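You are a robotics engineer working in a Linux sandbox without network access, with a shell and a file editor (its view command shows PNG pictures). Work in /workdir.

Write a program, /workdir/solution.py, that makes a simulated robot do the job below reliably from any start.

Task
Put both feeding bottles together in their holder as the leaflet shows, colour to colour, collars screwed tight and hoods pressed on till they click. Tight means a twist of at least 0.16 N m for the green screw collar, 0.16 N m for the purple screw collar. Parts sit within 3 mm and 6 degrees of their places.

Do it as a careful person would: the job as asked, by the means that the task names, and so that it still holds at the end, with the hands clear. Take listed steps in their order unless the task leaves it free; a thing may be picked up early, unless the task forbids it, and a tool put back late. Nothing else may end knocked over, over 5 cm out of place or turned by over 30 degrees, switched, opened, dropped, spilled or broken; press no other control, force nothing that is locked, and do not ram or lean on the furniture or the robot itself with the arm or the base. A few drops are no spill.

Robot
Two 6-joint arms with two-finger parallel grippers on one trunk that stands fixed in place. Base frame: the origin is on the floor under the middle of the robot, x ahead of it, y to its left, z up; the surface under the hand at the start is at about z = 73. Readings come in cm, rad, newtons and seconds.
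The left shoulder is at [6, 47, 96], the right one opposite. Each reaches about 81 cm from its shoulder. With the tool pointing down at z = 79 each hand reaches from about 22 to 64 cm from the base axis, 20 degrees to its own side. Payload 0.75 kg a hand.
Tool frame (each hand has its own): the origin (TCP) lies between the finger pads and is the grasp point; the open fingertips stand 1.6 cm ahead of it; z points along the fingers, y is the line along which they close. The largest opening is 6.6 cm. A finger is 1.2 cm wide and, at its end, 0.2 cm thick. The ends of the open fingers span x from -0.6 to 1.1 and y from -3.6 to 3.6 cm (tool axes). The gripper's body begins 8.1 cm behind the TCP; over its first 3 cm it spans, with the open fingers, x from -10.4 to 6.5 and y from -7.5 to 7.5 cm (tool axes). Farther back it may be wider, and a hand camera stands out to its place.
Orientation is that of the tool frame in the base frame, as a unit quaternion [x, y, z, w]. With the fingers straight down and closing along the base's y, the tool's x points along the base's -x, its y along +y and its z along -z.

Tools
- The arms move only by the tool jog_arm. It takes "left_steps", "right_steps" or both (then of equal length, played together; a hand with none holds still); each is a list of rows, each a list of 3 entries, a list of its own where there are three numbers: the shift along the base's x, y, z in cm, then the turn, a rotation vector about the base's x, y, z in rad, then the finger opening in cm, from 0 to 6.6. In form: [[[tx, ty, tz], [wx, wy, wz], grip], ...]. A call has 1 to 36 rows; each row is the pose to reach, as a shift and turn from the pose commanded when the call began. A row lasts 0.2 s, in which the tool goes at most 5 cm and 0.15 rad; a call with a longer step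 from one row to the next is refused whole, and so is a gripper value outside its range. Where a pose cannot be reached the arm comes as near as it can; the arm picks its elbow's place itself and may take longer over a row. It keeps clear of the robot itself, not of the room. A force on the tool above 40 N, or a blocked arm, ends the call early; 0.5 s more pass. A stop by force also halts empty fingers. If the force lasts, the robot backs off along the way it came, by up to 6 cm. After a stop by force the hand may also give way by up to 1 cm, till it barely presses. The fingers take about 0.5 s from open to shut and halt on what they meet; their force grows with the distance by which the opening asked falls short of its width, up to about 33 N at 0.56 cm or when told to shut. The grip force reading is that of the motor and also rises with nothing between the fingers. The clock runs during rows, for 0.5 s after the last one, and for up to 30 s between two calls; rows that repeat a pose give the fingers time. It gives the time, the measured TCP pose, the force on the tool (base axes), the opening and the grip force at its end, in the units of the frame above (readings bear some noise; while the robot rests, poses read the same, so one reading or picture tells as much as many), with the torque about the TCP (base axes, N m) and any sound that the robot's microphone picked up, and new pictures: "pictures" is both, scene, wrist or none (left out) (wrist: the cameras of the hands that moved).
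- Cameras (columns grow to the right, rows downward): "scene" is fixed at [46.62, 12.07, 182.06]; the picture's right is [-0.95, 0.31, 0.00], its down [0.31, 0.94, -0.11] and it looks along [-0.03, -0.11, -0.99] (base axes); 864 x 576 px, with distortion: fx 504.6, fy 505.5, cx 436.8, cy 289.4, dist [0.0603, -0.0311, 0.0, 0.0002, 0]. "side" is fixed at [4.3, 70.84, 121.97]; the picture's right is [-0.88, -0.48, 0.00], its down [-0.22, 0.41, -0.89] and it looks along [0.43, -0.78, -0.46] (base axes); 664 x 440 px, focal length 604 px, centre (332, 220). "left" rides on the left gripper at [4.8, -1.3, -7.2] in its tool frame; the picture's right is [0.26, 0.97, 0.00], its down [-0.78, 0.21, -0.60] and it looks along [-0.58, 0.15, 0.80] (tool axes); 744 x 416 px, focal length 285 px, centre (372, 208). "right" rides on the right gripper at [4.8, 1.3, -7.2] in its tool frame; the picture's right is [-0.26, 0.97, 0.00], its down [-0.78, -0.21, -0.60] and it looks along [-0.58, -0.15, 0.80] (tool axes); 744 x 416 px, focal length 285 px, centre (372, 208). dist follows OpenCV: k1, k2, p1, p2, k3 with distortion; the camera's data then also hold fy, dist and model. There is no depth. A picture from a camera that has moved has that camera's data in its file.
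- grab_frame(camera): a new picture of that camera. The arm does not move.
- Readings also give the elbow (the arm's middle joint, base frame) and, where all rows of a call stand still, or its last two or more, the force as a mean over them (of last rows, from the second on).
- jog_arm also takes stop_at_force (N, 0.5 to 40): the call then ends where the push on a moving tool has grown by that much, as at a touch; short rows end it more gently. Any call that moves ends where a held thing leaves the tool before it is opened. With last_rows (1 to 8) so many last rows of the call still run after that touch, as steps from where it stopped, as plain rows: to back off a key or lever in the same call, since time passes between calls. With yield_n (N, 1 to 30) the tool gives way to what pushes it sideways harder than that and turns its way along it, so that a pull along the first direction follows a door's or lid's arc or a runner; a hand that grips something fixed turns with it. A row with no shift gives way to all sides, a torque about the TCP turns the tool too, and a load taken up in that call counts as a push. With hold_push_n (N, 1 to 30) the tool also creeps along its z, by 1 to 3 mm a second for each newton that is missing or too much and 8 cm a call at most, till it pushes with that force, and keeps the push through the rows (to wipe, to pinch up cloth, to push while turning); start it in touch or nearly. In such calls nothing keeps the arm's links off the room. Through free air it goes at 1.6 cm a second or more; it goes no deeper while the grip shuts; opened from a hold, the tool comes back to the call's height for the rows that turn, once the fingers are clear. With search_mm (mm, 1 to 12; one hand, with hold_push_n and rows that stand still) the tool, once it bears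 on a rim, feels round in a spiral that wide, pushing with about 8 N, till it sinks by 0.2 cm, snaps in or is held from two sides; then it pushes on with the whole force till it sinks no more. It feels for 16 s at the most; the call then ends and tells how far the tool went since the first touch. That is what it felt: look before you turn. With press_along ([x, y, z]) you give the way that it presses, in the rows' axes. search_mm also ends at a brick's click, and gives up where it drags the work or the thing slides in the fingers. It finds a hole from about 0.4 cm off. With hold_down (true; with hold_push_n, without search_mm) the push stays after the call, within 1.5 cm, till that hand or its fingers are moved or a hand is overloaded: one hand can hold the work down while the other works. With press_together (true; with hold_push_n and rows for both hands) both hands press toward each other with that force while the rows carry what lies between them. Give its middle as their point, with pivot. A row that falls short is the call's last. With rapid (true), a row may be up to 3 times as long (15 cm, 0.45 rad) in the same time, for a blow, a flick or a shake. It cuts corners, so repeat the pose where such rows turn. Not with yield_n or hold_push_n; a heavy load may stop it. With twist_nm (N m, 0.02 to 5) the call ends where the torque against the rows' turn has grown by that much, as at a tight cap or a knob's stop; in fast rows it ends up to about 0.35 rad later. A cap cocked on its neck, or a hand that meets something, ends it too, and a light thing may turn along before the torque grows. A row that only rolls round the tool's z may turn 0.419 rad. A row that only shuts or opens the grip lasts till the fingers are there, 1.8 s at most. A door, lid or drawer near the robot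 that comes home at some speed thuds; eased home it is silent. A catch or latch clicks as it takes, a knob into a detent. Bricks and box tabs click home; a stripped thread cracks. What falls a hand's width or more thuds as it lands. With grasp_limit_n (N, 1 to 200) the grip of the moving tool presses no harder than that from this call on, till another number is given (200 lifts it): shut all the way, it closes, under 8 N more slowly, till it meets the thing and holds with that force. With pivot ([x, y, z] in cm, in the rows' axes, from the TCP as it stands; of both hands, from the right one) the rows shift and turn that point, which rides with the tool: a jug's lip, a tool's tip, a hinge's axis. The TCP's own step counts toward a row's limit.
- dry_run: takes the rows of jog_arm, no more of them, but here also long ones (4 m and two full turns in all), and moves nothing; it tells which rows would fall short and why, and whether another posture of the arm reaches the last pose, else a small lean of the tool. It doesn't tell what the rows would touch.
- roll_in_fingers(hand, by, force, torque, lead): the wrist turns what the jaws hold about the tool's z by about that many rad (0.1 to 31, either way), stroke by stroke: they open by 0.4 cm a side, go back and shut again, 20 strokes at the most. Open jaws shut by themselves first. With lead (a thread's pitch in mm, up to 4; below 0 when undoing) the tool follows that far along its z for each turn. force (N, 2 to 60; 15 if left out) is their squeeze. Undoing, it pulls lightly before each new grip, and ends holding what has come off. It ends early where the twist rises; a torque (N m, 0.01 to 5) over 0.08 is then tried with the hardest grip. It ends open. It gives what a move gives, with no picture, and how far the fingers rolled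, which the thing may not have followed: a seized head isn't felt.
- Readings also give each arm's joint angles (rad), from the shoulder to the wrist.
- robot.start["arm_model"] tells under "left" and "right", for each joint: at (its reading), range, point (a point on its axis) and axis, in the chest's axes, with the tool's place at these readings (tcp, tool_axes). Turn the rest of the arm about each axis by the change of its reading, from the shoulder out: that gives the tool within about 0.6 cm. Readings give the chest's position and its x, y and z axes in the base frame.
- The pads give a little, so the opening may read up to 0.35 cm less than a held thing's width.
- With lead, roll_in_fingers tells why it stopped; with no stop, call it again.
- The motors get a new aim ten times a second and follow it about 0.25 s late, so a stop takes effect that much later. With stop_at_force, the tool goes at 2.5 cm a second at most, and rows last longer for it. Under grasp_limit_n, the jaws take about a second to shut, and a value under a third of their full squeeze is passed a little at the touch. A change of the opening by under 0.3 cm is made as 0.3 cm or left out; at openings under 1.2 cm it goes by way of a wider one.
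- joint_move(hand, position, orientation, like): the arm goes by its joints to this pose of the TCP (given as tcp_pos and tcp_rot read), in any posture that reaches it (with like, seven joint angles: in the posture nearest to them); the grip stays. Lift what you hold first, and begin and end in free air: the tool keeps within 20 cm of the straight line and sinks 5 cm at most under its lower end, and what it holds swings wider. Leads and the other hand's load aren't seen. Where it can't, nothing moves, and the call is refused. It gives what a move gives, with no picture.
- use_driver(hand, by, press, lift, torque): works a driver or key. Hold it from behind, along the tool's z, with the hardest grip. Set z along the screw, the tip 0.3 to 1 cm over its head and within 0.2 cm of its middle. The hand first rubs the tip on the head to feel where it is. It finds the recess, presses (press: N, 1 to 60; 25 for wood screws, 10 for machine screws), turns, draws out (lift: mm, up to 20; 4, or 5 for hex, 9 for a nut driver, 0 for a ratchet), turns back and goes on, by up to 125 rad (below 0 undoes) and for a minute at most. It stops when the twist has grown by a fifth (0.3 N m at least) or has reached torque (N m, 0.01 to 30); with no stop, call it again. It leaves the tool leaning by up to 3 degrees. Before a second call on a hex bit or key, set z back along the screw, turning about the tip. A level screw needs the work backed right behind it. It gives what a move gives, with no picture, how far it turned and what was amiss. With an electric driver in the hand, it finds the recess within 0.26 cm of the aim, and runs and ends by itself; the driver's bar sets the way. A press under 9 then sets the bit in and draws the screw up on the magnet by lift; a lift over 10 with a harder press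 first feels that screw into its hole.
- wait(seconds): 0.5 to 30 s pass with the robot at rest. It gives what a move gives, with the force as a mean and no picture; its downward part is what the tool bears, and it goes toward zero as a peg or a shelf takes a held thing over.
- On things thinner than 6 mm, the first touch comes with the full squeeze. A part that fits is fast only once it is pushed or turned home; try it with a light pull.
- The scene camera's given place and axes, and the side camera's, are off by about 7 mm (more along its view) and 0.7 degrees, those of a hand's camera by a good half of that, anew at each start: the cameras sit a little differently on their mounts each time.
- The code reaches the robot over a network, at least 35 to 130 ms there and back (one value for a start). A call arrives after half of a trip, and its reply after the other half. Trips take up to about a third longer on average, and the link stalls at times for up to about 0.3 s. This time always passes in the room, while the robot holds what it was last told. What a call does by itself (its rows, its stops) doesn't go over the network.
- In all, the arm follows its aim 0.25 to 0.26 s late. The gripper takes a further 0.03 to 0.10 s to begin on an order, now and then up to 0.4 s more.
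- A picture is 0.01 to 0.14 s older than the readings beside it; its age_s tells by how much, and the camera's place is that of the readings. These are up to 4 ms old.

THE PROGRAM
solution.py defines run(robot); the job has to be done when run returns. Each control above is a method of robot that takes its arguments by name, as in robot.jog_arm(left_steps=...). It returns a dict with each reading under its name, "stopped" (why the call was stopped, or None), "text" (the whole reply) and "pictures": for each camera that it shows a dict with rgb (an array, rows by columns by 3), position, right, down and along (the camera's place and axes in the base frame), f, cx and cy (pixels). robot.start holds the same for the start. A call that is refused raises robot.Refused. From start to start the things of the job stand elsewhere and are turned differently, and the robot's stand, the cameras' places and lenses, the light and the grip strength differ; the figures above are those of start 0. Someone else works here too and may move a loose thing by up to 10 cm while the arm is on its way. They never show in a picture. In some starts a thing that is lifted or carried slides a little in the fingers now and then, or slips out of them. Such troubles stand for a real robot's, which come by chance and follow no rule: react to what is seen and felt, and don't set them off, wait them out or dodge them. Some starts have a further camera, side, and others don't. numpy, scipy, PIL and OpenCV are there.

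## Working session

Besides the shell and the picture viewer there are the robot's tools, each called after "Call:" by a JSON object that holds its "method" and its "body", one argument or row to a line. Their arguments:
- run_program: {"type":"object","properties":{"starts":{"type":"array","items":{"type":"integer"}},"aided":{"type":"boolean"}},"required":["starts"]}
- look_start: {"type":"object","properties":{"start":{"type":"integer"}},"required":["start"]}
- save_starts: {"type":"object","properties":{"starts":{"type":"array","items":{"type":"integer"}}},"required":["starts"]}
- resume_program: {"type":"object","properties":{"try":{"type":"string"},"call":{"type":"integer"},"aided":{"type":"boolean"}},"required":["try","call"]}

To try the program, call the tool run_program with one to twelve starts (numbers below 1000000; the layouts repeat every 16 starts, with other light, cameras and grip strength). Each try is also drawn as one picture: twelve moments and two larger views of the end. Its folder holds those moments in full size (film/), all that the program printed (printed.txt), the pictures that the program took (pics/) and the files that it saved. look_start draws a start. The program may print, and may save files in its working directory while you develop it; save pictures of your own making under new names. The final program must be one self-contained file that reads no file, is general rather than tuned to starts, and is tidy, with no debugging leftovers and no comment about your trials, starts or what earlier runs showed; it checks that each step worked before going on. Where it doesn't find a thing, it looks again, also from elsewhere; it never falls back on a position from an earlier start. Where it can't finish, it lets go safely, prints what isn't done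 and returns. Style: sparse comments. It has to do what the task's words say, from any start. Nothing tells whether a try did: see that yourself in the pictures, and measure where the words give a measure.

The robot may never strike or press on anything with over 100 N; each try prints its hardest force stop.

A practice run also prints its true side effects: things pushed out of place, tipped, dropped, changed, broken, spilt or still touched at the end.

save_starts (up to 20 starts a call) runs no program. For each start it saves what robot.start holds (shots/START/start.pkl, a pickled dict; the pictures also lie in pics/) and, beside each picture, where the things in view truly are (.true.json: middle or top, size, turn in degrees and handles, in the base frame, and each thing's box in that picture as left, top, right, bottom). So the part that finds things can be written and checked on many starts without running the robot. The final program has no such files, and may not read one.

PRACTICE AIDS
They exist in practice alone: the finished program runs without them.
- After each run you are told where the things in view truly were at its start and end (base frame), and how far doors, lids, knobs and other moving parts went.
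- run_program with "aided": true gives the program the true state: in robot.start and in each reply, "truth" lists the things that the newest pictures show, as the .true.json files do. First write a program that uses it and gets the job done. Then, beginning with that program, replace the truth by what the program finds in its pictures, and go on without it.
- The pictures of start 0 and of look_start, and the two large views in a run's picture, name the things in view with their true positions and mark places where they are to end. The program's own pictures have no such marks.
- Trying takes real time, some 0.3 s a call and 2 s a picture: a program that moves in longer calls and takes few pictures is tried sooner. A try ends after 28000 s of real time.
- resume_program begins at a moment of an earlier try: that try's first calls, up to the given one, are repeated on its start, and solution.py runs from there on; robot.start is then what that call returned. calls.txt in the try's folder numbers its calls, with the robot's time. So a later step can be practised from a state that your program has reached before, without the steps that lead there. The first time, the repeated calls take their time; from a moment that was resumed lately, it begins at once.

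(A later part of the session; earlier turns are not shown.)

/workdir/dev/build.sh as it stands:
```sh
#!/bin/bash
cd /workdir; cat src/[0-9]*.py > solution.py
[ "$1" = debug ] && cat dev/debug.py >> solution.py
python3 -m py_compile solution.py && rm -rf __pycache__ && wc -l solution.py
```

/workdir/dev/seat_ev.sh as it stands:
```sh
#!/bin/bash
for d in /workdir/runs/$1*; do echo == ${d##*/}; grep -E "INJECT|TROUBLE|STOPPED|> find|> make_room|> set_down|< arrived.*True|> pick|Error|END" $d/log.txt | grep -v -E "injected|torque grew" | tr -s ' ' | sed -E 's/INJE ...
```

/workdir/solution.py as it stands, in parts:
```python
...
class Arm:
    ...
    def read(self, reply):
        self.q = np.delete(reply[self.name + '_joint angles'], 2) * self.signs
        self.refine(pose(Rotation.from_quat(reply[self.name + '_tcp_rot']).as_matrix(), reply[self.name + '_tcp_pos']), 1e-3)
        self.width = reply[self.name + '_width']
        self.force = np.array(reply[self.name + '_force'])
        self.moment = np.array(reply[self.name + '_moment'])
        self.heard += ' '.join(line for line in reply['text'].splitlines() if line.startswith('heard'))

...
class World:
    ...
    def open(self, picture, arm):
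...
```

Call:
{"method": "run_program", "body": {
  "starts": [307,308,309,310,311],
  "aided": true
}}

```text
start 307: the program ran to its end; ended at 960 s after 592 calls; force stops 0; side effects: none; picture: runs/043_start307/film.png
truly, at the start (base frame, cm): twin bottle holder middle [45.3, -13.5, 74.8], turned 148.0 degrees; green banded bottle middle [57.5, 20.7, 79.2], turned 60.0 degrees; blue vent tube middle [35.2, 11.0, 77.4], turned 139.0 degrees; amber teat middle [35.1, 31.1, 75.0], turned 42.0 degrees; purple banded bottle middle [65.7, -39.8, 78.4], turned -178.0 degrees; blue vent tube middle [54.6, -31.3, 78.2], turned -30.0 degrees; amber teat middle [33.8, -31.9, 75.0], turned 154.0 degrees; green screw collar middle [52.6, 31.1, 74.3], turned -177.0 degrees; green teat hood middle [43.6, 31.0, 75.1], turned -65.0 degrees; purple screw collar middle [36.3, -40.7, 74.3], turned -112.0 degrees; purple teat hood middle [39.2, -49.5, 75.7], turned -136.0 degrees; purple bottle board middle [50.0, -40.7, 74.9], turned -87.0 degrees; green bottle board middle [49.2, 16.2, 74.9], turned -89.0 degrees
truly, at the end (base frame, cm): twin bottle holder middle [42.2, -5.9, 74.8], turned -51.0 degrees; green banded bottle middle [39.2, -2.2, 79.5], turned -6.0 degrees; blue vent tube middle [39.2, -2.2, 82.1], turned 125.0 degrees; amber teat middle [39.2, -2.2, 87.2], turned 123.0 degrees; purple banded bottle middle [45.2, -9.7, 79.5], turned -122.0 degrees; blue vent tube middle [45.3, -9.6, 82.1], turned -20.0 degrees; amber teat middle [45.3, -9.7, 87.2], turned -87.0 degrees; green screw collar middle [39.2, -2.2, 85.0], turned 46.0 degrees; green teat hood middle [39.2, -2.2, 88.0], turned -24.0 degrees; purple screw collar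 middle [45.2, -9.7, 85.0], turned -18.0 degrees; purple teat hood middle [45.2, -9.7, 88.0], turned 176.0 degrees; purple bottle board middle [50.0, -40.7, 74.9], turned -87.0 degrees

start 308: the program ran to its end; ended at 613 s after 284 calls; force stops 0; side effects: none; picture: runs/043_start308/film.png
truly, at the start (base frame, cm): twin bottle holder middle [45.3, -6.0, 74.8], turned -120.0 degrees; green banded bottle middle [58.8, 22.1, 79.2], turned 15.0 degrees; blue vent tube middle [60.5, 16.1, 78.2], turned -82.0 degrees; amber teat middle [46.8, 17.0, 75.8], turned 124.0 degrees; purple banded bottle middle [68.0, -46.5, 75.5], turned -101.0 degrees; blue vent tube middle [56.7, -29.8, 78.2], turned -111.0 degrees; amber teat middle [41.7, -21.1, 75.0], turned 169.0 degrees; green screw collar middle [58.7, 33.4, 74.8], turned 10.0 degrees; green teat hood middle [43.6, 26.5, 75.9], turned -62.0 degrees; purple screw collar middle [40.0, -34.8, 75.1], turned 107.0 degrees; purple teat hood middle [48.6, -43.7, 75.9], turned 150.0 degrees; purple bottle board middle [50.0, -38.5, 74.9], turned -97.0 degrees; green bottle board middle [53.7, 21.2, 74.9], turned -82.0 degrees
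truly, at the end (base frame, cm): twin bottle holder middle [46.9, -9.0, 74.8], turned -50.0 degrees; green banded bottle middle [43.8, -5.3, 79.5], turned -5.0 degrees; blue vent tube middle [60.5, 16.1, 78.2], turned -82.0 degrees; amber teat middle [46.8, 17.0, 75.8], turned 124.0 degrees; purple banded bottle middle [80.6, -23.0, 75.5], turned -121.0 degrees; blue vent tube middle [56.7, -29.8, 78.2], turned -111.0 degrees; amber teat middle [41.7, -21.1, 75.0], turned 169.0 degrees; green screw collar middle [58.7, 33.4, 74.8], turned 10.0 degrees; green teat hood middle [43.6, 26.5, 75.9], turned -62.0 degrees; purple screw collar middle [40.0, -34.8, 75.1], turned 107.0 degrees; purple teat hood middle [48.6, -43.7, 75.9], turned 150.0 degrees; purple bottle board middle [50.0, -38.5, 74.9], turned -97.0 degrees
Stopped because there is no way to take the purple bottle. Not done: bottle (purple set), vent (green set), vent (purple set), teat (green set), teat (purple set), collar (green set), collar (purple set), hood (green set), hood (purple set)

start 309: the program ran to its end; ended at 1082 s after 707 calls; force stops 0; side effects: none; picture: runs/043_start309/film.png
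truly, at the start (base frame, cm): twin bottle holder middle [53.1, -10.4, 74.8], turned 118.0 degrees; green banded bottle middle [59.9, 23.7, 79.2], turned -141.0 degrees; blue vent tube middle [56.8, 32.7, 77.4], turned 110.0 degrees; amber teat middle [50.1, 30.8, 75.8], turned 162.0 degrees; purple banded bottle middle [61.0, -44.9, 79.2], turned 136.0 degrees; blue vent tube middle [39.4, -25.9, 77.4], turned 104.0 degrees; amber teat middle [53.5, -30.7, 75.8], turned 96.0 degrees; green screw collar middle [46.1, 19.0, 75.1], turned 2.0 degrees; green teat hood middle [63.6, 33.7, 75.6], turned 81.0 degrees; purple screw collar middle [51.8, -45.3, 75.1], turned -70.0 degrees; purple teat hood middle [70.5, -39.8, 75.1], turned -157.0 degrees; green bottle board middle [53.5, 22.0, 74.9], turned -90.0 degrees; purple bottle board middle [54.5, -36.0, 74.9], turned -90.0 degrees
truly, at the end (base frame, cm): twin bottle holder middle [42.1, 0.5, 74.8], turned -92.0 degrees; green banded bottle middle [42.3, 5.2, 79.5], turned 131.0 degrees; blue vent tube middle [42.4, 5.2, 82.1], turned 41.0 degrees; amber teat middle [42.4, 5.2, 87.2], turned 92.0 degrees; purple banded bottle middle [41.9, -4.4, 79.5], turned 175.0 degrees; blue vent tube middle [41.8, -4.3, 82.1], turned 77.0 degrees; amber teat middle [41.8, -4.4, 87.2], turned 83.0 degrees; green screw collar middle [42.3, 5.2, 85.0], turned 103.0 degrees; green teat hood middle [42.3, 5.2, 88.0], turned 3.0 degrees; purple screw collar middle [41.9, -4.4, 85.0], turned 97.0 degrees; purple teat hood middle [41.9, -4.4, 87.9], turned -115.0 degrees

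start 310: the program ran to its end; ended at 955 s after 593 calls; force stops 0; side effects: none; picture: runs/043_start310/film.png
truly, at the start (base frame, cm): twin bottle holder middle [41.2, -19.8, 74.8], turned -18.0 degrees; green banded bottle middle [54.5, 22.0, 79.2], turned -90.0 degrees; blue vent tube middle [56.9, 30.3, 77.4], turned 0.0 degrees; amber teat middle [47.4, 17.8, 75.8], turned -96.0 degrees; purple banded bottle middle [58.2, -37.7, 79.2], turned -113.0 degrees; blue vent tube middle [40.4, -32.2, 78.2], turned 156.0 degrees; amber teat middle [56.1, -55.8, 75.0], turned 105.0 degrees; green screw collar middle [41.8, 28.5, 74.8], turned -134.0 degrees; green teat hood middle [34.7, 16.1, 75.1], turned -79.0 degrees; purple screw collar middle [44.5, -47.4, 75.1], turned 7.0 degrees; purple teat hood middle [35.0, -44.2, 75.1], turned -80.0 degrees; green bottle board middle [48.5, 17.0, 74.9], turned -90.0 degrees; purple bottle board middle [50.2, -40.7, 74.9], turned -89.0 degrees
truly, at the end (base frame, cm): twin bottle holder middle [43.0, -6.4, 74.8], turned -48.0 degrees; green banded bottle middle [39.8, -2.9, 79.5], turned -141.0 degrees; blue vent tube middle [39.8, -2.8, 82.1], turned -75.0 degrees; amber teat middle [39.8, -2.8, 87.2], turned -175.0 degrees; purple banded bottle middle [46.2, -10.0, 79.5], turned -126.0 degrees; blue vent tube middle [46.3, -10.1, 82.1], turned 132.0 degrees; amber teat middle [46.3, -10.1, 87.2], turned 109.0 degrees; green screw collar middle [39.8, -2.9, 85.0], turned -123.0 degrees; green teat hood middle [39.8, -2.9, 88.0], turned -141.0 degrees; purple screw collar middle [46.2, -10.0, 85.0], turned -90.0 degrees; purple teat hood middle [46.2, -10.0, 87.9], turned 85.0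 degrees; purple bottle board middle [50.2, -40.7, 74.9], turned -89.0 degrees

start 311: the program ran to its end; ended at 883 s after 557 calls; force stops 0; side effects: none; picture: runs/043_start311/film.png
truly, at the start (base frame, cm): twin bottle holder middle [50.6, -10.1, 74.8], turned -92.0 degrees; green banded bottle middle [58.1, 13.4, 79.2], turned -92.0 degrees; blue vent tube middle [38.4, 30.7, 77.4], turned 96.0 degrees; amber teat middle [54.3, 20.9, 75.8], turned 8.0 degrees; purple banded bottle middle [54.7, -49.2, 79.2], turned 85.0 degrees; blue vent tube middle [55.6, -31.4, 78.2], turned 40.0 degrees; amber teat middle [33.5, -26.5, 75.0], turned 142.0 degrees; green screw collar middle [37.1, 14.1, 74.8], turned -14.0 degrees; green teat hood middle [51.9, 31.1, 75.1], turned -134.0 degrees; purple screw collar middle [65.9, -45.6, 74.3], turned -141.0 degrees; purple teat hood middle [34.4, -37.1, 75.1], turned -41.0 degrees; green bottle board middle [49.3, 15.1, 74.9], turned -94.0 degrees; purple bottle board middle [49.5, -41.0, 74.9], turned -90.0 degrees
truly, at the end (base frame, cm): twin bottle holder middle [41.7, -7.0, 74.8], turned -63.0 degrees; green banded bottle middle [39.5, -2.7, 79.5], turned -140.0 degrees; blue vent tube middle [39.4, -2.7, 82.1], turned -101.0 degrees; amber teat middle [39.4, -2.7, 87.2], turned -33.0 degrees; purple banded bottle middle [43.9, -11.3, 79.5], turned 113.0 degrees; blue vent tube middle [44.0, -11.3, 82.1], turned 24.0 degrees; amber teat middle [44.0, -11.4, 87.2], turned 125.0 degrees; green screw collar middle [39.5, -2.7, 85.0], turned -90.0 degrees; green teat hood middle [39.5, -2.7, 88.0], turned 119.0 degrees; purple screw collar middle [43.9, -11.3, 85.0], turned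 44.0 degrees; purple teat hood middle [43.9, -11.3, 88.0], turned 92.0 degrees; purple bottle board middle [49.5, -41.0, 74.9], turned -90.0 degrees
```

```bash
cd /workdir; dev/seat_ev.sh 043 1200; python3 dev/sum.py 043 | grep ==  | cut -c1-120
```

```text
== 043_start307
 34 whol| 59 gbot|108 pbot|144 bven|184 bven|215 atea|273 atea|302 gcol|408 pcol|423 drop pcol [ 41.49 -30.75 83.35]|429 pcol|522 ghoo|557 phoo|592 END cpu 97.489501916 robot time 959.5|

== 043_start308
 34 whol| 52 drop whol [45.18 -6.45 82.13]| 55 > find whol| 57 whol| 85 gbot|122 pbot|135 drop pbot [ 65.15 -51.26 84.19]|141 pbot|145 > make_room pbot|149 > make_room pbot|153 > make_room pbot|157 > make_room pbot|157 !there is no way to take purple bottle|159 pbot|163 > make_room pbot|167 > make_room pbot|171 > make_room pbot|175 > make_room pbot|175 !there is no way to take purple bottle|177 pbot|181 > make_room pbot|185 > make_room pbot|189 > make_room pbot|193 > make_room pbot|193 !there is no way to take purple bottle|195 pbot|199 > make_room pbot|203 > make_room pbot|207 > make_room pbot|211 > make_room pbot|211 !there is no way to take purple bottle|213 pbot|217 > make_room pbot|221 > make_room pbot|225 > make_room pbot|229 > make_room pbot|229 !there is no way to take purple bottle|231 pbot|235 > make_room pbot|239 > make_room pbot|243 > make_room pbot|247 > make_room pbot|247 !there is no way to take purple bottle|249 pbot|253 > make_room pbot|257 > make_room pbot|261 > make_room pbot|265 > make_room pbot|265 !there is no way to take purple bottle|267 pbot|271 > make_room pbot|275 > make_room pbot|279 > make_room pbot|283 > make_room pbot|283 !there is no way to take purp

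== 043_start309
 34 whol| 49 !white holder cannot be brought to its place as it is he| 51 > set_down R| 57 whol| 87 gbot|128 pbot|146 drop pbot [ 54.26 -23.62 91.29]|152 pbot|173 pbot|218 bven|257 bven|275 drop bven [ 41.77 -22.12 88.8 ]|281 bven|322 atea|361 atea|407 gcol|490 !grip on green collar is wrong|526 pcol|614 ghoo|658 phoo|707 END cpu 106.763952173 robot time 1081.9|

== 043_start310
 34 whol| 56 gbot| 71 drop gbot [54.74 22.38 86.51]| 77 gbot|117 pbot|155 bven|194 bven|224 atea|253 atea|288 gcol|385 pcol|489 ghoo|529 phoo|593 END cpu 95.65849337099999 robot time 954.7|

== 043_start311
 34 whol| 53 gbot| 84 pbot|125 bven|161 bven|198 atea|232 atea|246 drop atea [ 34.95 -25.64 80.9 ]|252 atea|291 gcol|391 pcol|478 ghoo|520 phoo|557 END cpu 98.144979213 robot time 883.2|

== 043_start307 screwed [536, 543] snaps 2 domes 0 
== 043_start308 screwed [None, None] snaps 0 domes 0 Stopped because there is no way to take the purple bottle. Not done
== 043_start309 screwed [546, 568] snaps 2 domes 0 
== 043_start310 screwed [536, 564] snaps 2 domes 0 
== 043_start311 screwed [537, 548] snaps 2 domes 0 
```

```bash
cd /workdir; dev/build.sh && cp solution.py dev/solution_044.py; awk 'length>130' solution.py | wc -l; grep -n -E "truth|pickle|INJECT|imwrite|say\(" solution.py; grep -n "#" solution.py | grep -v -- "-----"; python3 - <<'E'
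import ast,collections,re
s=open('/workdir/solution.py').read(); t=ast.parse(s)
names=[n.name for n in ast.walk(t) if isinstance(n,(ast.FunctionDef,ast.ClassDef))]+[x.id for n in t.body if isinstance(n,ast.Assign) for tg in n.targets for x in ast.walk(tg) if isinstance(x,ast.Name)]
print('unused:',[n for n in names if len(re.findall(r'\b'+n+r'\b',s))<2])
E
```

```text
1683 solution.py
0
311:        # Above the table's skyline any brown may be a teat in the shade.
469:        finest = max(2, 0.13 * scale) if thing.kind == 'bottle' else 2  # Clear plastic has soft edges from close by.
507:        # Friction acts as play: command minus reading = centre + direction * half width.
905:        margin = {'leaflet': 5, 'bottle': 2}.get(thing.kind, -(thing.kind in RESTS))  # The floor, too, is white.
977:# A grip: height of the fingertips on the part, width there, opening before it, force, range of lean, cost.
988:# A seat: height of the part's foot over its base, of the narrow passage over the seat, and of free air.
1260:            self.parts['hood', thing.colour].T = None  # It may have been mistaken for the collar.
1325:            # What lies deeper than the seat is another part that has been fitted already.
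unused: ['__str__']
```

Call:
{"method": "run_program", "body": {
  "starts": [1020,1021,1022,1023,1024,1025,1026,1027,1028,1029,1030,1031]
}}

```text
start 1020: the program ran to its end; ended at 870 s after 553 calls; force stops 0; side effects: none; picture: runs/044_start1020/film.png
truly, at the start (base frame, cm): twin bottle holder middle [41.8, -1.7, 74.8], turned 9.0 degrees; green banded bottle middle [37.6, 22.2, 79.2], turned -117.0 degrees; blue vent tube middle [29.6, 25.9, 77.4], turned 124.0 degrees; amber teat middle [52.5, 16.0, 75.8], turned 110.0 degrees; purple banded bottle middle [61.4, -45.3, 78.4], turned 52.0 degrees; blue vent tube middle [50.5, -30.0, 78.2], turned -90.0 degrees; amber teat middle [32.8, -21.8, 75.0], turned 178.0 degrees; green screw collar middle [50.5, 37.0, 74.3], turned -168.0 degrees; green teat hood middle [30.0, 17.0, 75.1], turned 90.0 degrees; purple screw collar middle [32.5, -34.2, 74.8], turned -34.0 degrees; purple teat hood middle [45.2, -44.9, 75.9], turned 16.0 degrees; purple bottle board middle [44.5, -36.0, 74.9], turned -90.0 degrees; green bottle board middle [43.5, 22.0, 74.9], turned -90.0 degrees
truly, at the end (base frame, cm): twin bottle holder middle [40.4, -3.4, 74.8], turned -52.0 degrees; green banded bottle middle [37.5, 0.5, 79.5], turned 57.0 degrees; blue vent tube middle [37.5, 0.5, 82.1], turned -13.0 degrees; amber teat middle [37.5, 0.5, 87.2], turned -97.0 degrees; purple banded bottle middle [43.4, -7.1, 79.5], turned 36.0 degrees; blue vent tube middle [43.5, -7.1, 82.1], turned -164.0 degrees; amber teat middle [43.5, -7.1, 87.2], turned 25.0 degrees; green screw collar middle [37.5, 0.5, 85.0], turned -152.0 degrees; green teat hood middle [37.5, 0.5, 88.0], turned 160.0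 degrees; purple screw collar middle [43.4, -7.1, 85.0], turned -30.0 degrees; purple teat hood middle [43.4, -7.1, 88.0], turned 54.0 degrees; purple bottle board middle [44.5, -36.0, 74.9], turned -90.0 degrees; green bottle board middle [43.5, 22.0, 74.9], turned -90.0 degrees

start 1021: the program ran to its end; ended at 957 s after 612 calls; force stops 0; side effects: none; picture: runs/044_start1021/film.png
truly, at the start (base frame, cm): twin bottle holder middle [49.5, -4.4, 74.8], turned -114.0 degrees; green banded bottle middle [57.5, 36.7, 78.4], turned -176.0 degrees; blue vent tube middle [57.4, 24.0, 78.2], turned -141.0 degrees; amber teat middle [38.9, 15.2, 75.8], turned 121.0 degrees; purple banded bottle middle [61.5, -38.3, 79.2], turned 151.0 degrees; blue vent tube middle [34.5, -28.6, 77.4], turned 149.0 degrees; amber teat middle [61.9, -49.7, 75.0], turned -4.0 degrees; green screw collar middle [49.9, 28.2, 75.1], turned -52.0 degrees; green teat hood middle [39.0, 33.2, 75.6], turned -145.0 degrees; purple screw collar middle [55.1, -33.2, 75.1], turned 104.0 degrees; purple teat hood middle [34.1, -38.3, 75.1], turned 67.0 degrees; purple bottle board middle [55.2, -31.9, 74.9], turned -120.0 degrees; green bottle board middle [48.5, 22.0, 74.9], turned -90.0 degrees
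truly, at the end (base frame, cm): twin bottle holder middle [42.2, 0.0, 74.8], turned -94.0 degrees; green banded bottle middle [42.6, 4.8, 79.5], turned -148.0 degrees; blue vent tube middle [42.7, 4.9, 82.1], turned -90.0 degrees; amber teat middle [42.7, 4.9, 87.2], turned -167.0 degrees; purple banded bottle middle [41.9, -4.8, 79.5], turned -165.0 degrees; blue vent tube middle [41.9, -4.8, 82.1], turned 166.0 degrees; amber teat middle [41.9, -4.8, 87.2], turned 53.0 degrees; green screw collar middle [42.6, 4.8, 85.0], turned -107.0 degrees; green teat hood middle [42.6, 4.8, 88.0], turned -128.0 degrees; purple screw collar middle [41.9, -4.8, 85.0], turned -6.0 degrees; purple teat hood middle [41.9, -4.8, 88.0], turned -129.0 degrees

start 1022: the program ran to its end; ended at 877 s after 562 calls; force stops 0; side effects: none; picture: runs/044_start1022/film.png
truly, at the start (base frame, cm): twin bottle holder middle [44.6, -9.7, 74.8], turned -169.0 degrees; green banded bottle middle [55.0, 18.8, 79.2], turned -98.0 degrees; blue vent tube middle [41.2, 31.8, 77.4], turned 137.0 degrees; amber teat middle [53.9, 31.2, 75.0], turned -94.0 degrees; purple banded bottle middle [63.3, -42.5, 78.4], turned 154.0 degrees; blue vent tube middle [52.1, -55.7, 77.4], turned 48.0 degrees; amber teat middle [34.0, -30.2, 75.0], turned -51.0 degrees; green screw collar middle [56.4, 10.7, 75.1], turned -157.0 degrees; green teat hood middle [44.7, 14.4, 75.9], turned 51.0 degrees; purple screw collar middle [34.6, -42.2, 74.3], turned -113.0 degrees; purple teat hood middle [55.2, -44.7, 75.9], turned -153.0 degrees; green bottle board middle [48.4, 14.7, 74.9], turned -98.0 degrees; purple bottle board middle [49.5, -41.0, 74.9], turned -90.0 degrees
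truly, at the end (base frame, cm): twin bottle holder middle [43.5, -8.1, 74.8], turned -69.0 degrees; green banded bottle middle [41.8, -3.7, 79.5], turned -141.0 degrees; blue vent tube middle [41.8, -3.7, 82.1], turned -178.0 degrees; amber teat middle [41.8, -3.7, 87.2], turned -93.0 degrees; purple banded bottle middle [45.2, -12.6, 79.5], turned -174.0 degrees; blue vent tube middle [45.2, -12.5, 82.1], turned 78.0 degrees; amber teat middle [45.2, -12.6, 87.2], turned 66.0 degrees; green screw collar middle [41.8, -3.7, 85.0], turned -83.0 degrees; green teat hood middle [41.8, -3.7, 87.9], turned 99.0 degrees; purple screw collar middle [45.2, -12.6, 85.0], turned 113.0 degrees; purple teat hood middle [45.2, -12.6, 87.9], turned -121.0 degrees; purple bottle board middle [49.5, -41.0, 74.9], turned -90.0 degrees

start 1023: the program ran to its end; ended at 865 s after 570 calls; force stops 0; side effects: none; picture: runs/044_start1023/film.png
truly, at the start (base frame, cm): twin bottle holder middle [40.2, -1.8, 74.8], turned -76.0 degrees; green banded bottle middle [54.1, 41.5, 79.2], turned -13.0 degrees; blue vent tube middle [54.5, 26.0, 78.2], turned -90.0 degrees; amber teat middle [46.5, 30.9, 75.8], turned 109.0 degrees; purple banded bottle middle [50.9, -27.3, 79.2], turned -72.0 degrees; blue vent tube middle [53.2, -19.7, 78.2], turned -171.0 degrees; amber teat middle [44.3, -19.9, 75.8], turned -21.0 degrees; green screw collar middle [34.7, 28.3, 74.3], turned -62.0 degrees; green teat hood middle [35.7, 44.7, 75.1], turned 138.0 degrees; purple screw collar middle [34.1, -23.1, 74.3], turned 110.0 degrees; purple teat hood middle [63.8, -26.8, 75.1], turned 78.0 degrees; purple bottle board middle [49.5, -26.0, 74.9], turned -90.0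 degrees; green bottle board middle [48.5, 32.0, 74.9], turned -90.0 degrees
truly, at the end (base frame, cm): twin bottle holder middle [40.3, -1.8, 74.8], turned -76.0 degrees; green banded bottle middle [39.1, 2.9, 79.5], turned 155.0 degrees; blue vent tube middle [39.1, 2.8, 82.1], turned 110.0 degrees; amber teat middle [39.1, 2.8, 87.2], turned -70.0 degrees; purple banded bottle middle [41.5, -6.4, 79.5], turned -54.0 degrees; blue vent tube middle [41.4, -6.4, 82.1], turned -167.0 degrees; amber teat middle [41.4, -6.4, 87.2], turned -32.0 degrees; green screw collar middle [39.1, 2.9, 85.0], turned 170.0 degrees; green teat hood middle [39.1, 2.9, 88.0], turned -43.0 degrees; purple screw collar middle [41.5, -6.4, 85.0], turned -112.0 degrees; purple teat hood middle [41.5, -6.4, 88.0], turned 119.0 degrees; green bottle board middle [48.5, 32.0, 74.9], turned -90.0 degrees

start 1024: the program ran to its end; ended at 584 s after 271 calls; force stops 0; side effects: none; picture: runs/044_start1024/film.png
truly, at the start (base frame, cm): twin bottle holder middle [41.1, -13.9, 74.8], turned -23.0 degrees; green banded bottle middle [56.8, 31.3, 79.2], turned 62.0 degrees; blue vent tube middle [43.9, 36.9, 77.4], turned 20.0 degrees; amber teat middle [56.2, 20.0, 75.8], turned 104.0 degrees; purple banded bottle middle [54.0, -40.2, 79.2], turned 28.0 degrees; blue vent tube middle [35.1, -25.4, 77.4], turned -7.0 degrees; amber teat middle [51.3, -28.0, 75.8], turned 159.0 degrees; green screw collar middle [38.7, 22.6, 75.1], turned 10.0 degrees; green teat hood middle [46.0, 28.5, 75.9], turned -90.0 degrees; purple screw collar middle [48.5, -46.1, 75.1], turned -119.0 degrees; purple teat hood middle [40.8, -42.3, 75.6], turned 108.0 degrees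; green bottle board middle [48.5, 22.0, 74.9], turned -90.0 degrees; purple bottle board middle [54.4, -38.4, 74.9], turned -113.0 degrees
truly, at the end (base frame, cm): twin bottle holder middle [42.6, -0.2, 74.8], turned -83.0 degrees; green banded bottle middle [51.7, 40.1, 78.4], turned 77.0 degrees; blue vent tube middle [43.9, 36.9, 77.4], turned 20.0 degrees; amber teat middle [56.2, 20.0, 75.8], turned 104.0 degrees; purple banded bottle middle [54.0, -40.2, 79.2], turned 28.0 degrees; blue vent tube middle [35.1, -25.4, 77.4], turned -7.0 degrees; amber teat middle [51.3, -28.0, 75.8], turned 159.0 degrees; green screw collar middle [38.7, 22.6, 75.1], turned 10.0 degrees; green teat hood middle [46.0, 28.5, 75.9], turned -90.0 degrees; purple screw collar middle [48.5, -46.1, 75.1], turned -119.0 degrees; purple teat hood middle [40.8, -42.3, 75.6], turned 108.0 degrees; purple bottle board middle [54.4, -38.4, 74.9], turned -113.0 degrees
Stopped because the place for the green bottle could not be made out. Not done: bottle (green set), bottle (purple set), vent (green set), vent (purple set), teat (green set), teat (purple set), collar (green set), collar (purple set), hood (green set), hood (purple set)

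start 1025: the program ran to its end; ended at 875 s after 564 calls; force stops 0; side effects: none; picture: runs/044_start1025/film.png
truly, at the start (base frame, cm): twin bottle holder middle [41.4, -4.6, 74.8], turned -50.0 degrees; green banded bottle middle [49.3, 30.1, 79.2], turned -50.0 degrees; blue vent tube middle [42.2, 42.0, 77.4], turned 108.0 degrees; amber teat middle [58.0, 28.2, 75.8], turned -7.0 degrees; purple banded bottle middle [66.7, -25.8, 75.5], turned 101.0 degrees; blue vent tube middle [63.0, -44.4, 77.4], turned 100.0 degrees; amber teat middle [36.9, -20.9, 75.6], turned -91.0 degrees; green screw collar middle [37.9, 23.8, 75.0], turned -17.0 degrees; green teat hood middle [55.0, 41.9, 75.1], turned 128.0 degrees; purple screw collar middle [33.1, -29.3, 74.3], turned 165.0 degrees; purple teat hood middle [41.8, -36.1, 75.9], turned 125.0 degrees; purple bottle board middle [49.0, -28.4, 74.9], turned -85.0 degrees; green bottle board middle [48.9, 25.5, 74.9], turned -88.0 degrees
truly, at the end (base frame, cm): twin bottle holder middle [41.0, -1.8, 74.8], turned -72.0 degrees; green banded bottle middle [39.5, 2.7, 79.5], turned 153.0 degrees; blue vent tube middle [39.4, 2.8, 82.1], turned -51.0 degrees; amber teat middle [39.4, 2.8, 87.2], turned -161.0 degrees; purple banded bottle middle [42.4, -6.3, 79.5], turned 38.0 degrees; blue vent tube middle [42.5, -6.4, 82.1], turned 15.0 degrees; amber teat middle [42.4, -6.4, 87.2], turned 58.0 degrees; green screw collar middle [39.5, 2.7, 85.0], turned 172.0 degrees; green teat hood middle [39.5, 2.7, 88.0], turned 55.0 degrees; purple screw collar middle [42.4, -6.3, 85.0], turned 129.0 degrees; purple teat hood middle [42.4, -6.3, 88.0], turned 175.0 degrees; purple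 bottle board middle [49.1, -28.4, 74.9], turned -85.0 degrees

start 1026: the program ran to its end; ended at 888 s after 574 calls; force stops 0; side effects: none; picture: runs/044_start1026/film.png
truly, at the start (base frame, cm): twin bottle holder middle [52.7, -7.1, 74.8], turned 158.0 degrees; green banded bottle middle [51.1, 21.2, 79.2], turned -176.0 degrees; blue vent tube middle [42.2, 18.7, 78.2], turned -155.0 degrees; amber teat middle [40.1, 11.2, 75.8], turned 41.0 degrees; purple banded bottle middle [65.4, -46.6, 78.4], turned 173.0 degrees; blue vent tube middle [54.7, -21.4, 77.4], turned 19.0 degrees; amber teat middle [35.3, -21.6, 75.0], turned -72.0 degrees; green screw collar middle [52.2, 35.4, 74.3], turned 13.0 degrees; green teat hood middle [42.2, 36.5, 75.1], turned -16.0 degrees; purple screw collar middle [47.7, -38.7, 75.1], turned 101.0 degrees; purple teat hood middle [36.7, -44.4, 75.6], turned -16.0 degrees; green bottle board middle [48.3, 17.4, 74.9], turned -96.0 degrees; purple bottle board middle [49.5, -36.0, 74.9], turned -90.0 degrees
truly, at the end (base frame, cm): twin bottle holder middle [40.8, -5.6, 74.8], turned -62.0 degrees; green banded bottle middle [38.6, -1.2, 79.5], turned -42.0 degrees; blue vent tube middle [38.7, -1.2, 82.1], turned 3.0 degrees; amber teat middle [38.6, -1.2, 87.2], turned 140.0 degrees; purple banded bottle middle [43.0, -9.9, 79.5], turned -123.0 degrees; blue vent tube middle [42.9, -9.8, 82.1], turned 29.0 degrees; amber teat middle [42.9, -9.8, 87.2], turned -43.0 degrees; green screw collar middle [38.6, -1.2, 85.0], turned -57.0 degrees; green teat hood middle [38.6, -1.2, 88.0], turned 40.0 degrees; purple screw collar middle [43.0, -9.9, 85.0], turned -6.0 degrees; purple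 teat hood middle [43.0, -9.9, 88.0], turned -180.0 degrees; purple bottle board middle [49.5, -36.0, 74.9], turned -90.0 degrees

start 1027: the program ran to its end; ended at 868 s after 553 calls; force stops 0; side effects: none; picture: runs/044_start1027/film.png
truly, at the start (base frame, cm): twin bottle holder middle [45.3, -13.5, 74.8], turned 148.0 degrees; green banded bottle middle [57.5, 20.7, 79.2], turned 60.0 degrees; blue vent tube middle [35.2, 11.0, 77.4], turned 139.0 degrees; amber teat middle [35.1, 31.1, 75.0], turned 42.0 degrees; purple banded bottle middle [65.7, -39.8, 78.4], turned -178.0 degrees; blue vent tube middle [54.6, -31.3, 78.2], turned -30.0 degrees; amber teat middle [33.8, -31.9, 75.0], turned 154.0 degrees; green screw collar middle [52.6, 31.1, 74.3], turned -177.0 degrees; green teat hood middle [43.6, 31.0, 75.1], turned -65.0 degrees; purple screw collar middle [36.3, -40.7, 74.3], turned -112.0 degrees; purple teat hood middle [39.2, -49.5, 75.7], turned -136.0 degrees; purple bottle board middle [50.0, -40.7, 74.9], turned -87.0 degrees; green bottle board middle [49.2, 16.2, 74.9], turned -89.0 degrees
truly, at the end (base frame, cm): twin bottle holder middle [40.7, -5.9, 74.8], turned -62.0 degrees; green banded bottle middle [38.4, -1.6, 79.5], turned 0.0 degrees; blue vent tube middle [38.4, -1.6, 82.1], turned 136.0 degrees; amber teat middle [38.5, -1.6, 87.2], turned -149.0 degrees; purple banded bottle middle [43.1, -10.0, 79.5], turned -156.0 degrees; blue vent tube middle [43.0, -10.1, 82.1], turned -36.0 degrees; amber teat middle [43.0, -10.1, 87.2], turned 51.0 degrees; green screw collar middle [38.4, -1.6, 85.0], turned -43.0 degrees; green teat hood middle [38.4, -1.6, 87.9], turned -6.0 degrees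; purple screw collar middle [43.1, -10.0, 85.0], turned -24.0 degrees; purple teat hood middle [43.1, -10.0, 88.0], turned -168.0 degrees; purple bottle board middle [50.0, -40.7, 74.9], turned -87.0 degrees

start 1028: the program ran to its end; ended at 957 s after 619 calls; force stops 0; side effects: none; picture: runs/044_start1028/film.png
truly, at the start (base frame, cm): twin bottle holder middle [45.3, -6.0, 74.8], turned -120.0 degrees; green banded bottle middle [58.8, 22.1, 79.2], turned 15.0 degrees; blue vent tube middle [60.5, 16.1, 78.2], turned -82.0 degrees; amber teat middle [46.8, 17.0, 75.8], turned 124.0 degrees; purple banded bottle middle [68.0, -46.5, 75.5], turned -101.0 degrees; blue vent tube middle [56.7, -29.7, 78.2], turned -111.0 degrees; amber teat middle [41.7, -21.1, 75.0], turned 169.0 degrees; green screw collar middle [58.7, 33.4, 74.8], turned 10.0 degrees; green teat hood middle [43.6, 26.5, 75.9], turned -62.0 degrees; purple screw collar middle [40.0, -34.8, 75.1], turned 107.0 degrees; purple teat hood middle [48.7, -43.7, 75.9], turned 150.0 degrees; purple bottle board middle [50.1, -38.5, 74.9], turned -97.0 degrees; green bottle board middle [53.7, 21.2, 74.9], turned -82.0 degrees
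truly, at the end (base frame, cm): twin bottle holder middle [45.4, -9.0, 74.8], turned -61.0 degrees; green banded bottle middle [43.1, -4.7, 79.5], turned -61.0 degrees; blue vent tube middle [43.1, -4.6, 82.1], turned -175.0 degrees; amber teat middle [43.1, -4.6, 87.2], turned -17.0 degrees; purple banded bottle middle [47.8, -13.2, 79.5], turned -52.0 degrees; blue vent tube middle [47.8, -13.3, 82.1], turned -97.0 degrees; amber teat middle [47.9, -13.2, 87.2], turned 179.0 degrees; green screw collar middle [43.1, -4.7, 85.0], turned -1.0 degrees; green teat hood middle [43.1, -4.7, 87.9], turned 178.0 degrees; purple screw collar middle [47.8, -13.2, 85.0], turned 31.0 degrees; purple teat hood middle [47.8, -13.2, 88.0], turned -148.0 degrees; purple bottle board middle [50.1, -38.5, 74.9], turned -97.0 degrees

start 1029: the program ran to its end; ended at 912 s after 584 calls; force stops 0; side effects: none; picture: runs/044_start1029/film.png
truly, at the start (base frame, cm): twin bottle holder middle [53.1, -10.4, 74.8], turned 118.0 degrees; green banded bottle middle [59.9, 23.7, 79.2], turned -141.0 degrees; blue vent tube middle [56.8, 32.7, 77.4], turned 110.0 degrees; amber teat middle [50.1, 30.8, 75.8], turned 162.0 degrees; purple banded bottle middle [61.0, -44.9, 79.2], turned 136.0 degrees; blue vent tube middle [39.4, -25.9, 77.4], turned 104.0 degrees; amber teat middle [53.5, -30.7, 75.8], turned 96.0 degrees; green screw collar middle [46.1, 19.0, 75.1], turned 2.0 degrees; green teat hood middle [63.6, 33.7, 75.6], turned 81.0 degrees; purple screw collar middle [51.8, -45.3, 75.1], turned -70.0 degrees; purple teat hood middle [70.5, -39.8, 75.1], turned -157.0 degrees; green bottle board middle [53.5, 22.0, 74.9], turned -90.0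 degrees
truly, at the end (base frame, cm): twin bottle holder middle [41.0, 0.1, 74.8], turned -92.0 degrees; green banded bottle middle [41.1, 4.9, 79.5], turned 42.0 degrees; blue vent tube middle [41.1, 4.9, 82.1], turned -72.0 degrees; amber teat middle [41.1, 4.9, 87.2], turned -38.0 degrees; purple banded bottle middle [40.8, -4.7, 79.5], turned 20.0 degrees; blue vent tube middle [40.7, -4.7, 82.1], turned -53.0 degrees; amber teat middle [40.7, -4.7, 87.2], turned -26.0 degrees; green screw collar middle [41.1, 4.9, 85.0], turned 25.0 degrees; green teat hood middle [41.1, 4.9, 88.0], turned 3.0 degrees; purple screw collar middle [40.8, -4.7, 85.0], turned -5.0 degrees; purple teat hood middle [40.8, -4.7, 88.0], turned -115.0 degrees

start 1030: the program ran to its end; ended at 891 s after 558 calls; force stops 0; side effects: none; picture: runs/044_start1030/film.png
truly, at the start (base frame, cm): twin bottle holder middle [41.2, -19.8, 74.8], turned -18.0 degrees; green banded bottle middle [54.5, 22.0, 79.2], turned -90.0 degrees; blue vent tube middle [56.9, 30.3, 77.4], turned 0.0 degrees; amber teat middle [47.4, 17.8, 75.8], turned -96.0 degrees; purple banded bottle middle [58.2, -37.7, 79.2], turned -113.0 degrees; blue vent tube middle [40.4, -32.2, 78.2], turned 156.0 degrees; amber teat middle [56.1, -55.8, 75.0], turned 105.0 degrees; green screw collar middle [41.8, 28.5, 74.8], turned -134.0 degrees; green teat hood middle [34.7, 16.1, 75.1], turned -79.0 degrees; purple screw collar middle [44.5, -47.4, 75.1], turned 7.0 degrees; purple teat hood middle [35.0, -44.2, 75.1], turned -80.0 degrees; purple bottle board middle [50.2, -40.7, 74.9], turned -89.0 degrees; green bottle board middle [48.5, 17.0, 74.9], turned -90.0 degrees
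truly, at the end (base frame, cm): twin bottle holder middle [42.9, -6.4, 74.8], turned -48.0 degrees; green banded bottle middle [39.7, -2.8, 79.5], turned 17.0 degrees; blue vent tube middle [39.7, -2.7, 82.1], turned 90.0 degrees; amber teat middle [39.7, -2.7, 87.2], turned -7.0 degrees; purple banded bottle middle [46.2, -9.9, 79.5], turned -178.0 degrees; blue vent tube middle [46.2, -9.8, 82.1], turned 93.0 degrees; amber teat middle [46.2, -9.8, 87.2], turned 60.0 degrees; green screw collar middle [39.7, -2.8, 85.0], turned 31.0 degrees; green teat hood middle [39.7, -2.8, 87.9], turned -143.0 degrees; purple screw collar middle [46.2, -9.9, 85.0], turned -125.0 degrees; purple teat hood middle [46.2, -9.9, 88.0], turned -172.0 degrees; purple bottle board middle [50.2, -40.7, 74.9], turned -89.0 degrees

start 1031: the program ran to its end; ended at 924 s after 614 calls; force stops 0; side effects: none; picture: runs/044_start1031/film.png
truly, at the start (base frame, cm): twin bottle holder middle [50.6, -10.2, 74.8], turned -92.0 degrees; green banded bottle middle [58.1, 13.3, 79.2], turned -92.0 degrees; blue vent tube middle [38.4, 30.7, 77.4], turned 96.0 degrees; amber teat middle [54.3, 20.8, 75.8], turned 8.0 degrees; purple banded bottle middle [54.7, -49.2, 79.2], turned 85.0 degrees; blue vent tube middle [55.6, -31.4, 78.2], turned 40.0 degrees; amber teat middle [33.5, -26.5, 75.0], turned 142.0 degrees; green screw collar middle [37.1, 14.1, 74.8], turned -14.0 degrees; green teat hood middle [52.0, 31.1, 75.1], turned -134.0 degrees; purple screw collar middle [65.9, -45.6, 74.3], turned -141.0 degrees; purple teat hood middle [34.4, -37.1, 75.1], turned -41.0 degrees; green bottle board middle [49.3, 15.1, 74.9], turned -94.0 degrees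; purple bottle board middle [49.5, -41.0, 74.9], turned -90.0 degrees; feeding bottle leaflet middle [77.7, -9.2, 86.3], turned -75.0 degrees
truly, at the end (base frame, cm): twin bottle holder middle [41.6, -7.0, 74.8], turned -63.0 degrees; green banded bottle middle [39.4, -2.7, 79.5], turned 144.0 degrees; blue vent tube middle [39.4, -2.7, 82.1], turned 119.0 degrees; amber teat middle [39.4, -2.6, 87.2], turned -108.0 degrees; purple banded bottle middle [43.8, -11.3, 79.5], turned 154.0 degrees; blue vent tube middle [43.8, -11.3, 82.1], turned 63.0 degrees; amber teat middle [43.8, -11.3, 87.2], turned 158.0 degrees; green screw collar middle [39.4, -2.7, 85.0], turned -171.0 degrees; green teat hood middle [39.4, -2.7, 88.0], turned 126.0 degrees; purple screw collar middle [43.8, -11.3, 85.0], turned 98.0 degrees; purple teat hood middle [43.8, -11.3, 88.0], turned 79.0 degrees; purple bottle board middle [49.5, -41.0, 74.9], turned -90.0 degrees
```

```bash
cd /workdir && cmp solution.py dev/solution_044.py && echo same && ls runs/044_start1024 runs/044_start1024/pics | head -120 && cat runs/044_start1024/printed.txt && cat runs/044_start1024/calls.txt | tail -60
```

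```text
same
runs/044_start1024:
calls.txt
film
film.png
pics
printed.txt
solution.py

runs/044_start1024/pics:
000_left.json
000_left.png
000_right.json
000_right.png
000_scene.json
000_scene.png
000_side.json
000_side.png
006_scene.json
006_scene.png
009_left.json
009_left.png
012_left.json
012_left.png
015_left.json
015_left.png
018_left.json
018_left.png
020_left.json
020_left.png
023_left.json
023_left.png
026_left.json
026_left.png
030_right.json
030_right.png
033_right.json
033_right.png
036_right.json
036_right.png
038_right.json
038_right.png
041_right.json
041_right.png
044_right.json
044_right.png
047_right.json
047_right.png
049_right.json
049_right.png
053_right.json
053_right.png
058_right.json
058_right.png
061_right.json
061_right.png
067_right.json
067_right.png
070_scene.json
070_scene.png
072_left.json
072_left.png
077_left.json
077_left.png
082_left.json
082_left.png
084_left.json
084_left.png
087_scene.json
087_scene.png
089_left.json
089_left.png
092_scene.json
092_scene.png
094_left.json
094_left.png
097_scene.json
097_scene.png
099_left.json
099_left.png
102_scene.json
102_scene.png
106_left.json
106_left.png
109_scene.json
109_scene.png
111_left.json
111_left.png
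114_scene.json
114_scene.png
116_left.json
116_left.png
118_scene.json
118_scene.png
120_left.json
120_left.png
122_scene.json
122_scene.png
126_left.json
126_left.png
129_scene.json
129_scene.png
131_left.json
131_left.png
133_scene.json
133_scene.png
135_left.json
135_left.png
137_scene.json
137_scene.png
139_left.json
139_left.png
141_scene.json
141_scene.png
145_left.json
145_left.png
152_scene.json
152_scene.png
154_left.json
154_left.png
158_left.json
Stopped because the place for the green bottle could not be made out. Not done: bottle (green set), bottle (purple set), vent (green set), vent (purple set), teat (green set), teat (purple set), collar (green set), collar (purple set), hood (green set), hood (purple set)
212 448.2 s grab_frame
213 453.4 s jog_arm
214 453.4 s grab_frame
215 458.1 s jog_arm
216 458.2 s grab_frame
217 463.1 s jog_arm
218 463.2 s grab_frame
219 467.9 s jog_arm
220 467.9 s grab_frame
221 472.9 s jog_arm
222 473.0 s grab_frame
223 477.6 s jog_arm
224 477.7 s grab_frame
225 482.5 s jog_arm
226 482.5 s grab_frame
227 484.3 s jog_arm
228 485.2 s jog_arm
229 489.7 s jog_arm
230 489.8 s grab_frame
231 495.1 s jog_arm
232 495.2 s grab_frame
233 499.9 s jog_arm
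234 499.9 s grab_frame
235 504.9 s jog_arm
236 505.0 s grab_frame
237 509.7 s jog_arm
238 509.8 s grab_frame
239 514.8 s jog_arm
240 514.8 s grab_frame
241 519.7 s jog_arm
242 519.7 s grab_frame
243 525.0 s jog_arm
244 525.0 s grab_frame
245 526.8 s jog_arm
246 527.8 s jog_arm
247 532.1 s jog_arm
248 532.1 s grab_frame
249 537.0 s jog_arm
250 537.1 s grab_frame
251 542.0 s jog_arm
252 542.1 s grab_frame
253 547.3 s jog_arm
254 547.3 s grab_frame
255 552.3 s jog_arm
256 552.4 s grab_frame
257 557.6 s jog_arm
258 557.6 s grab_frame
259 562.3 s jog_arm
260 562.4 s grab_frame
261 567.6 s jog_arm
262 567.6 s grab_frame
263 569.4 s jog_arm
264 570.3 s jog_arm
265 574.0 s jog_arm
266 574.1 s grab_frame
267 575.8 s jog_arm
268 577.2 s jog_arm
269 578.9 s jog_arm
270 580.9 s jog_arm
271 584.1 s jog_arm
```

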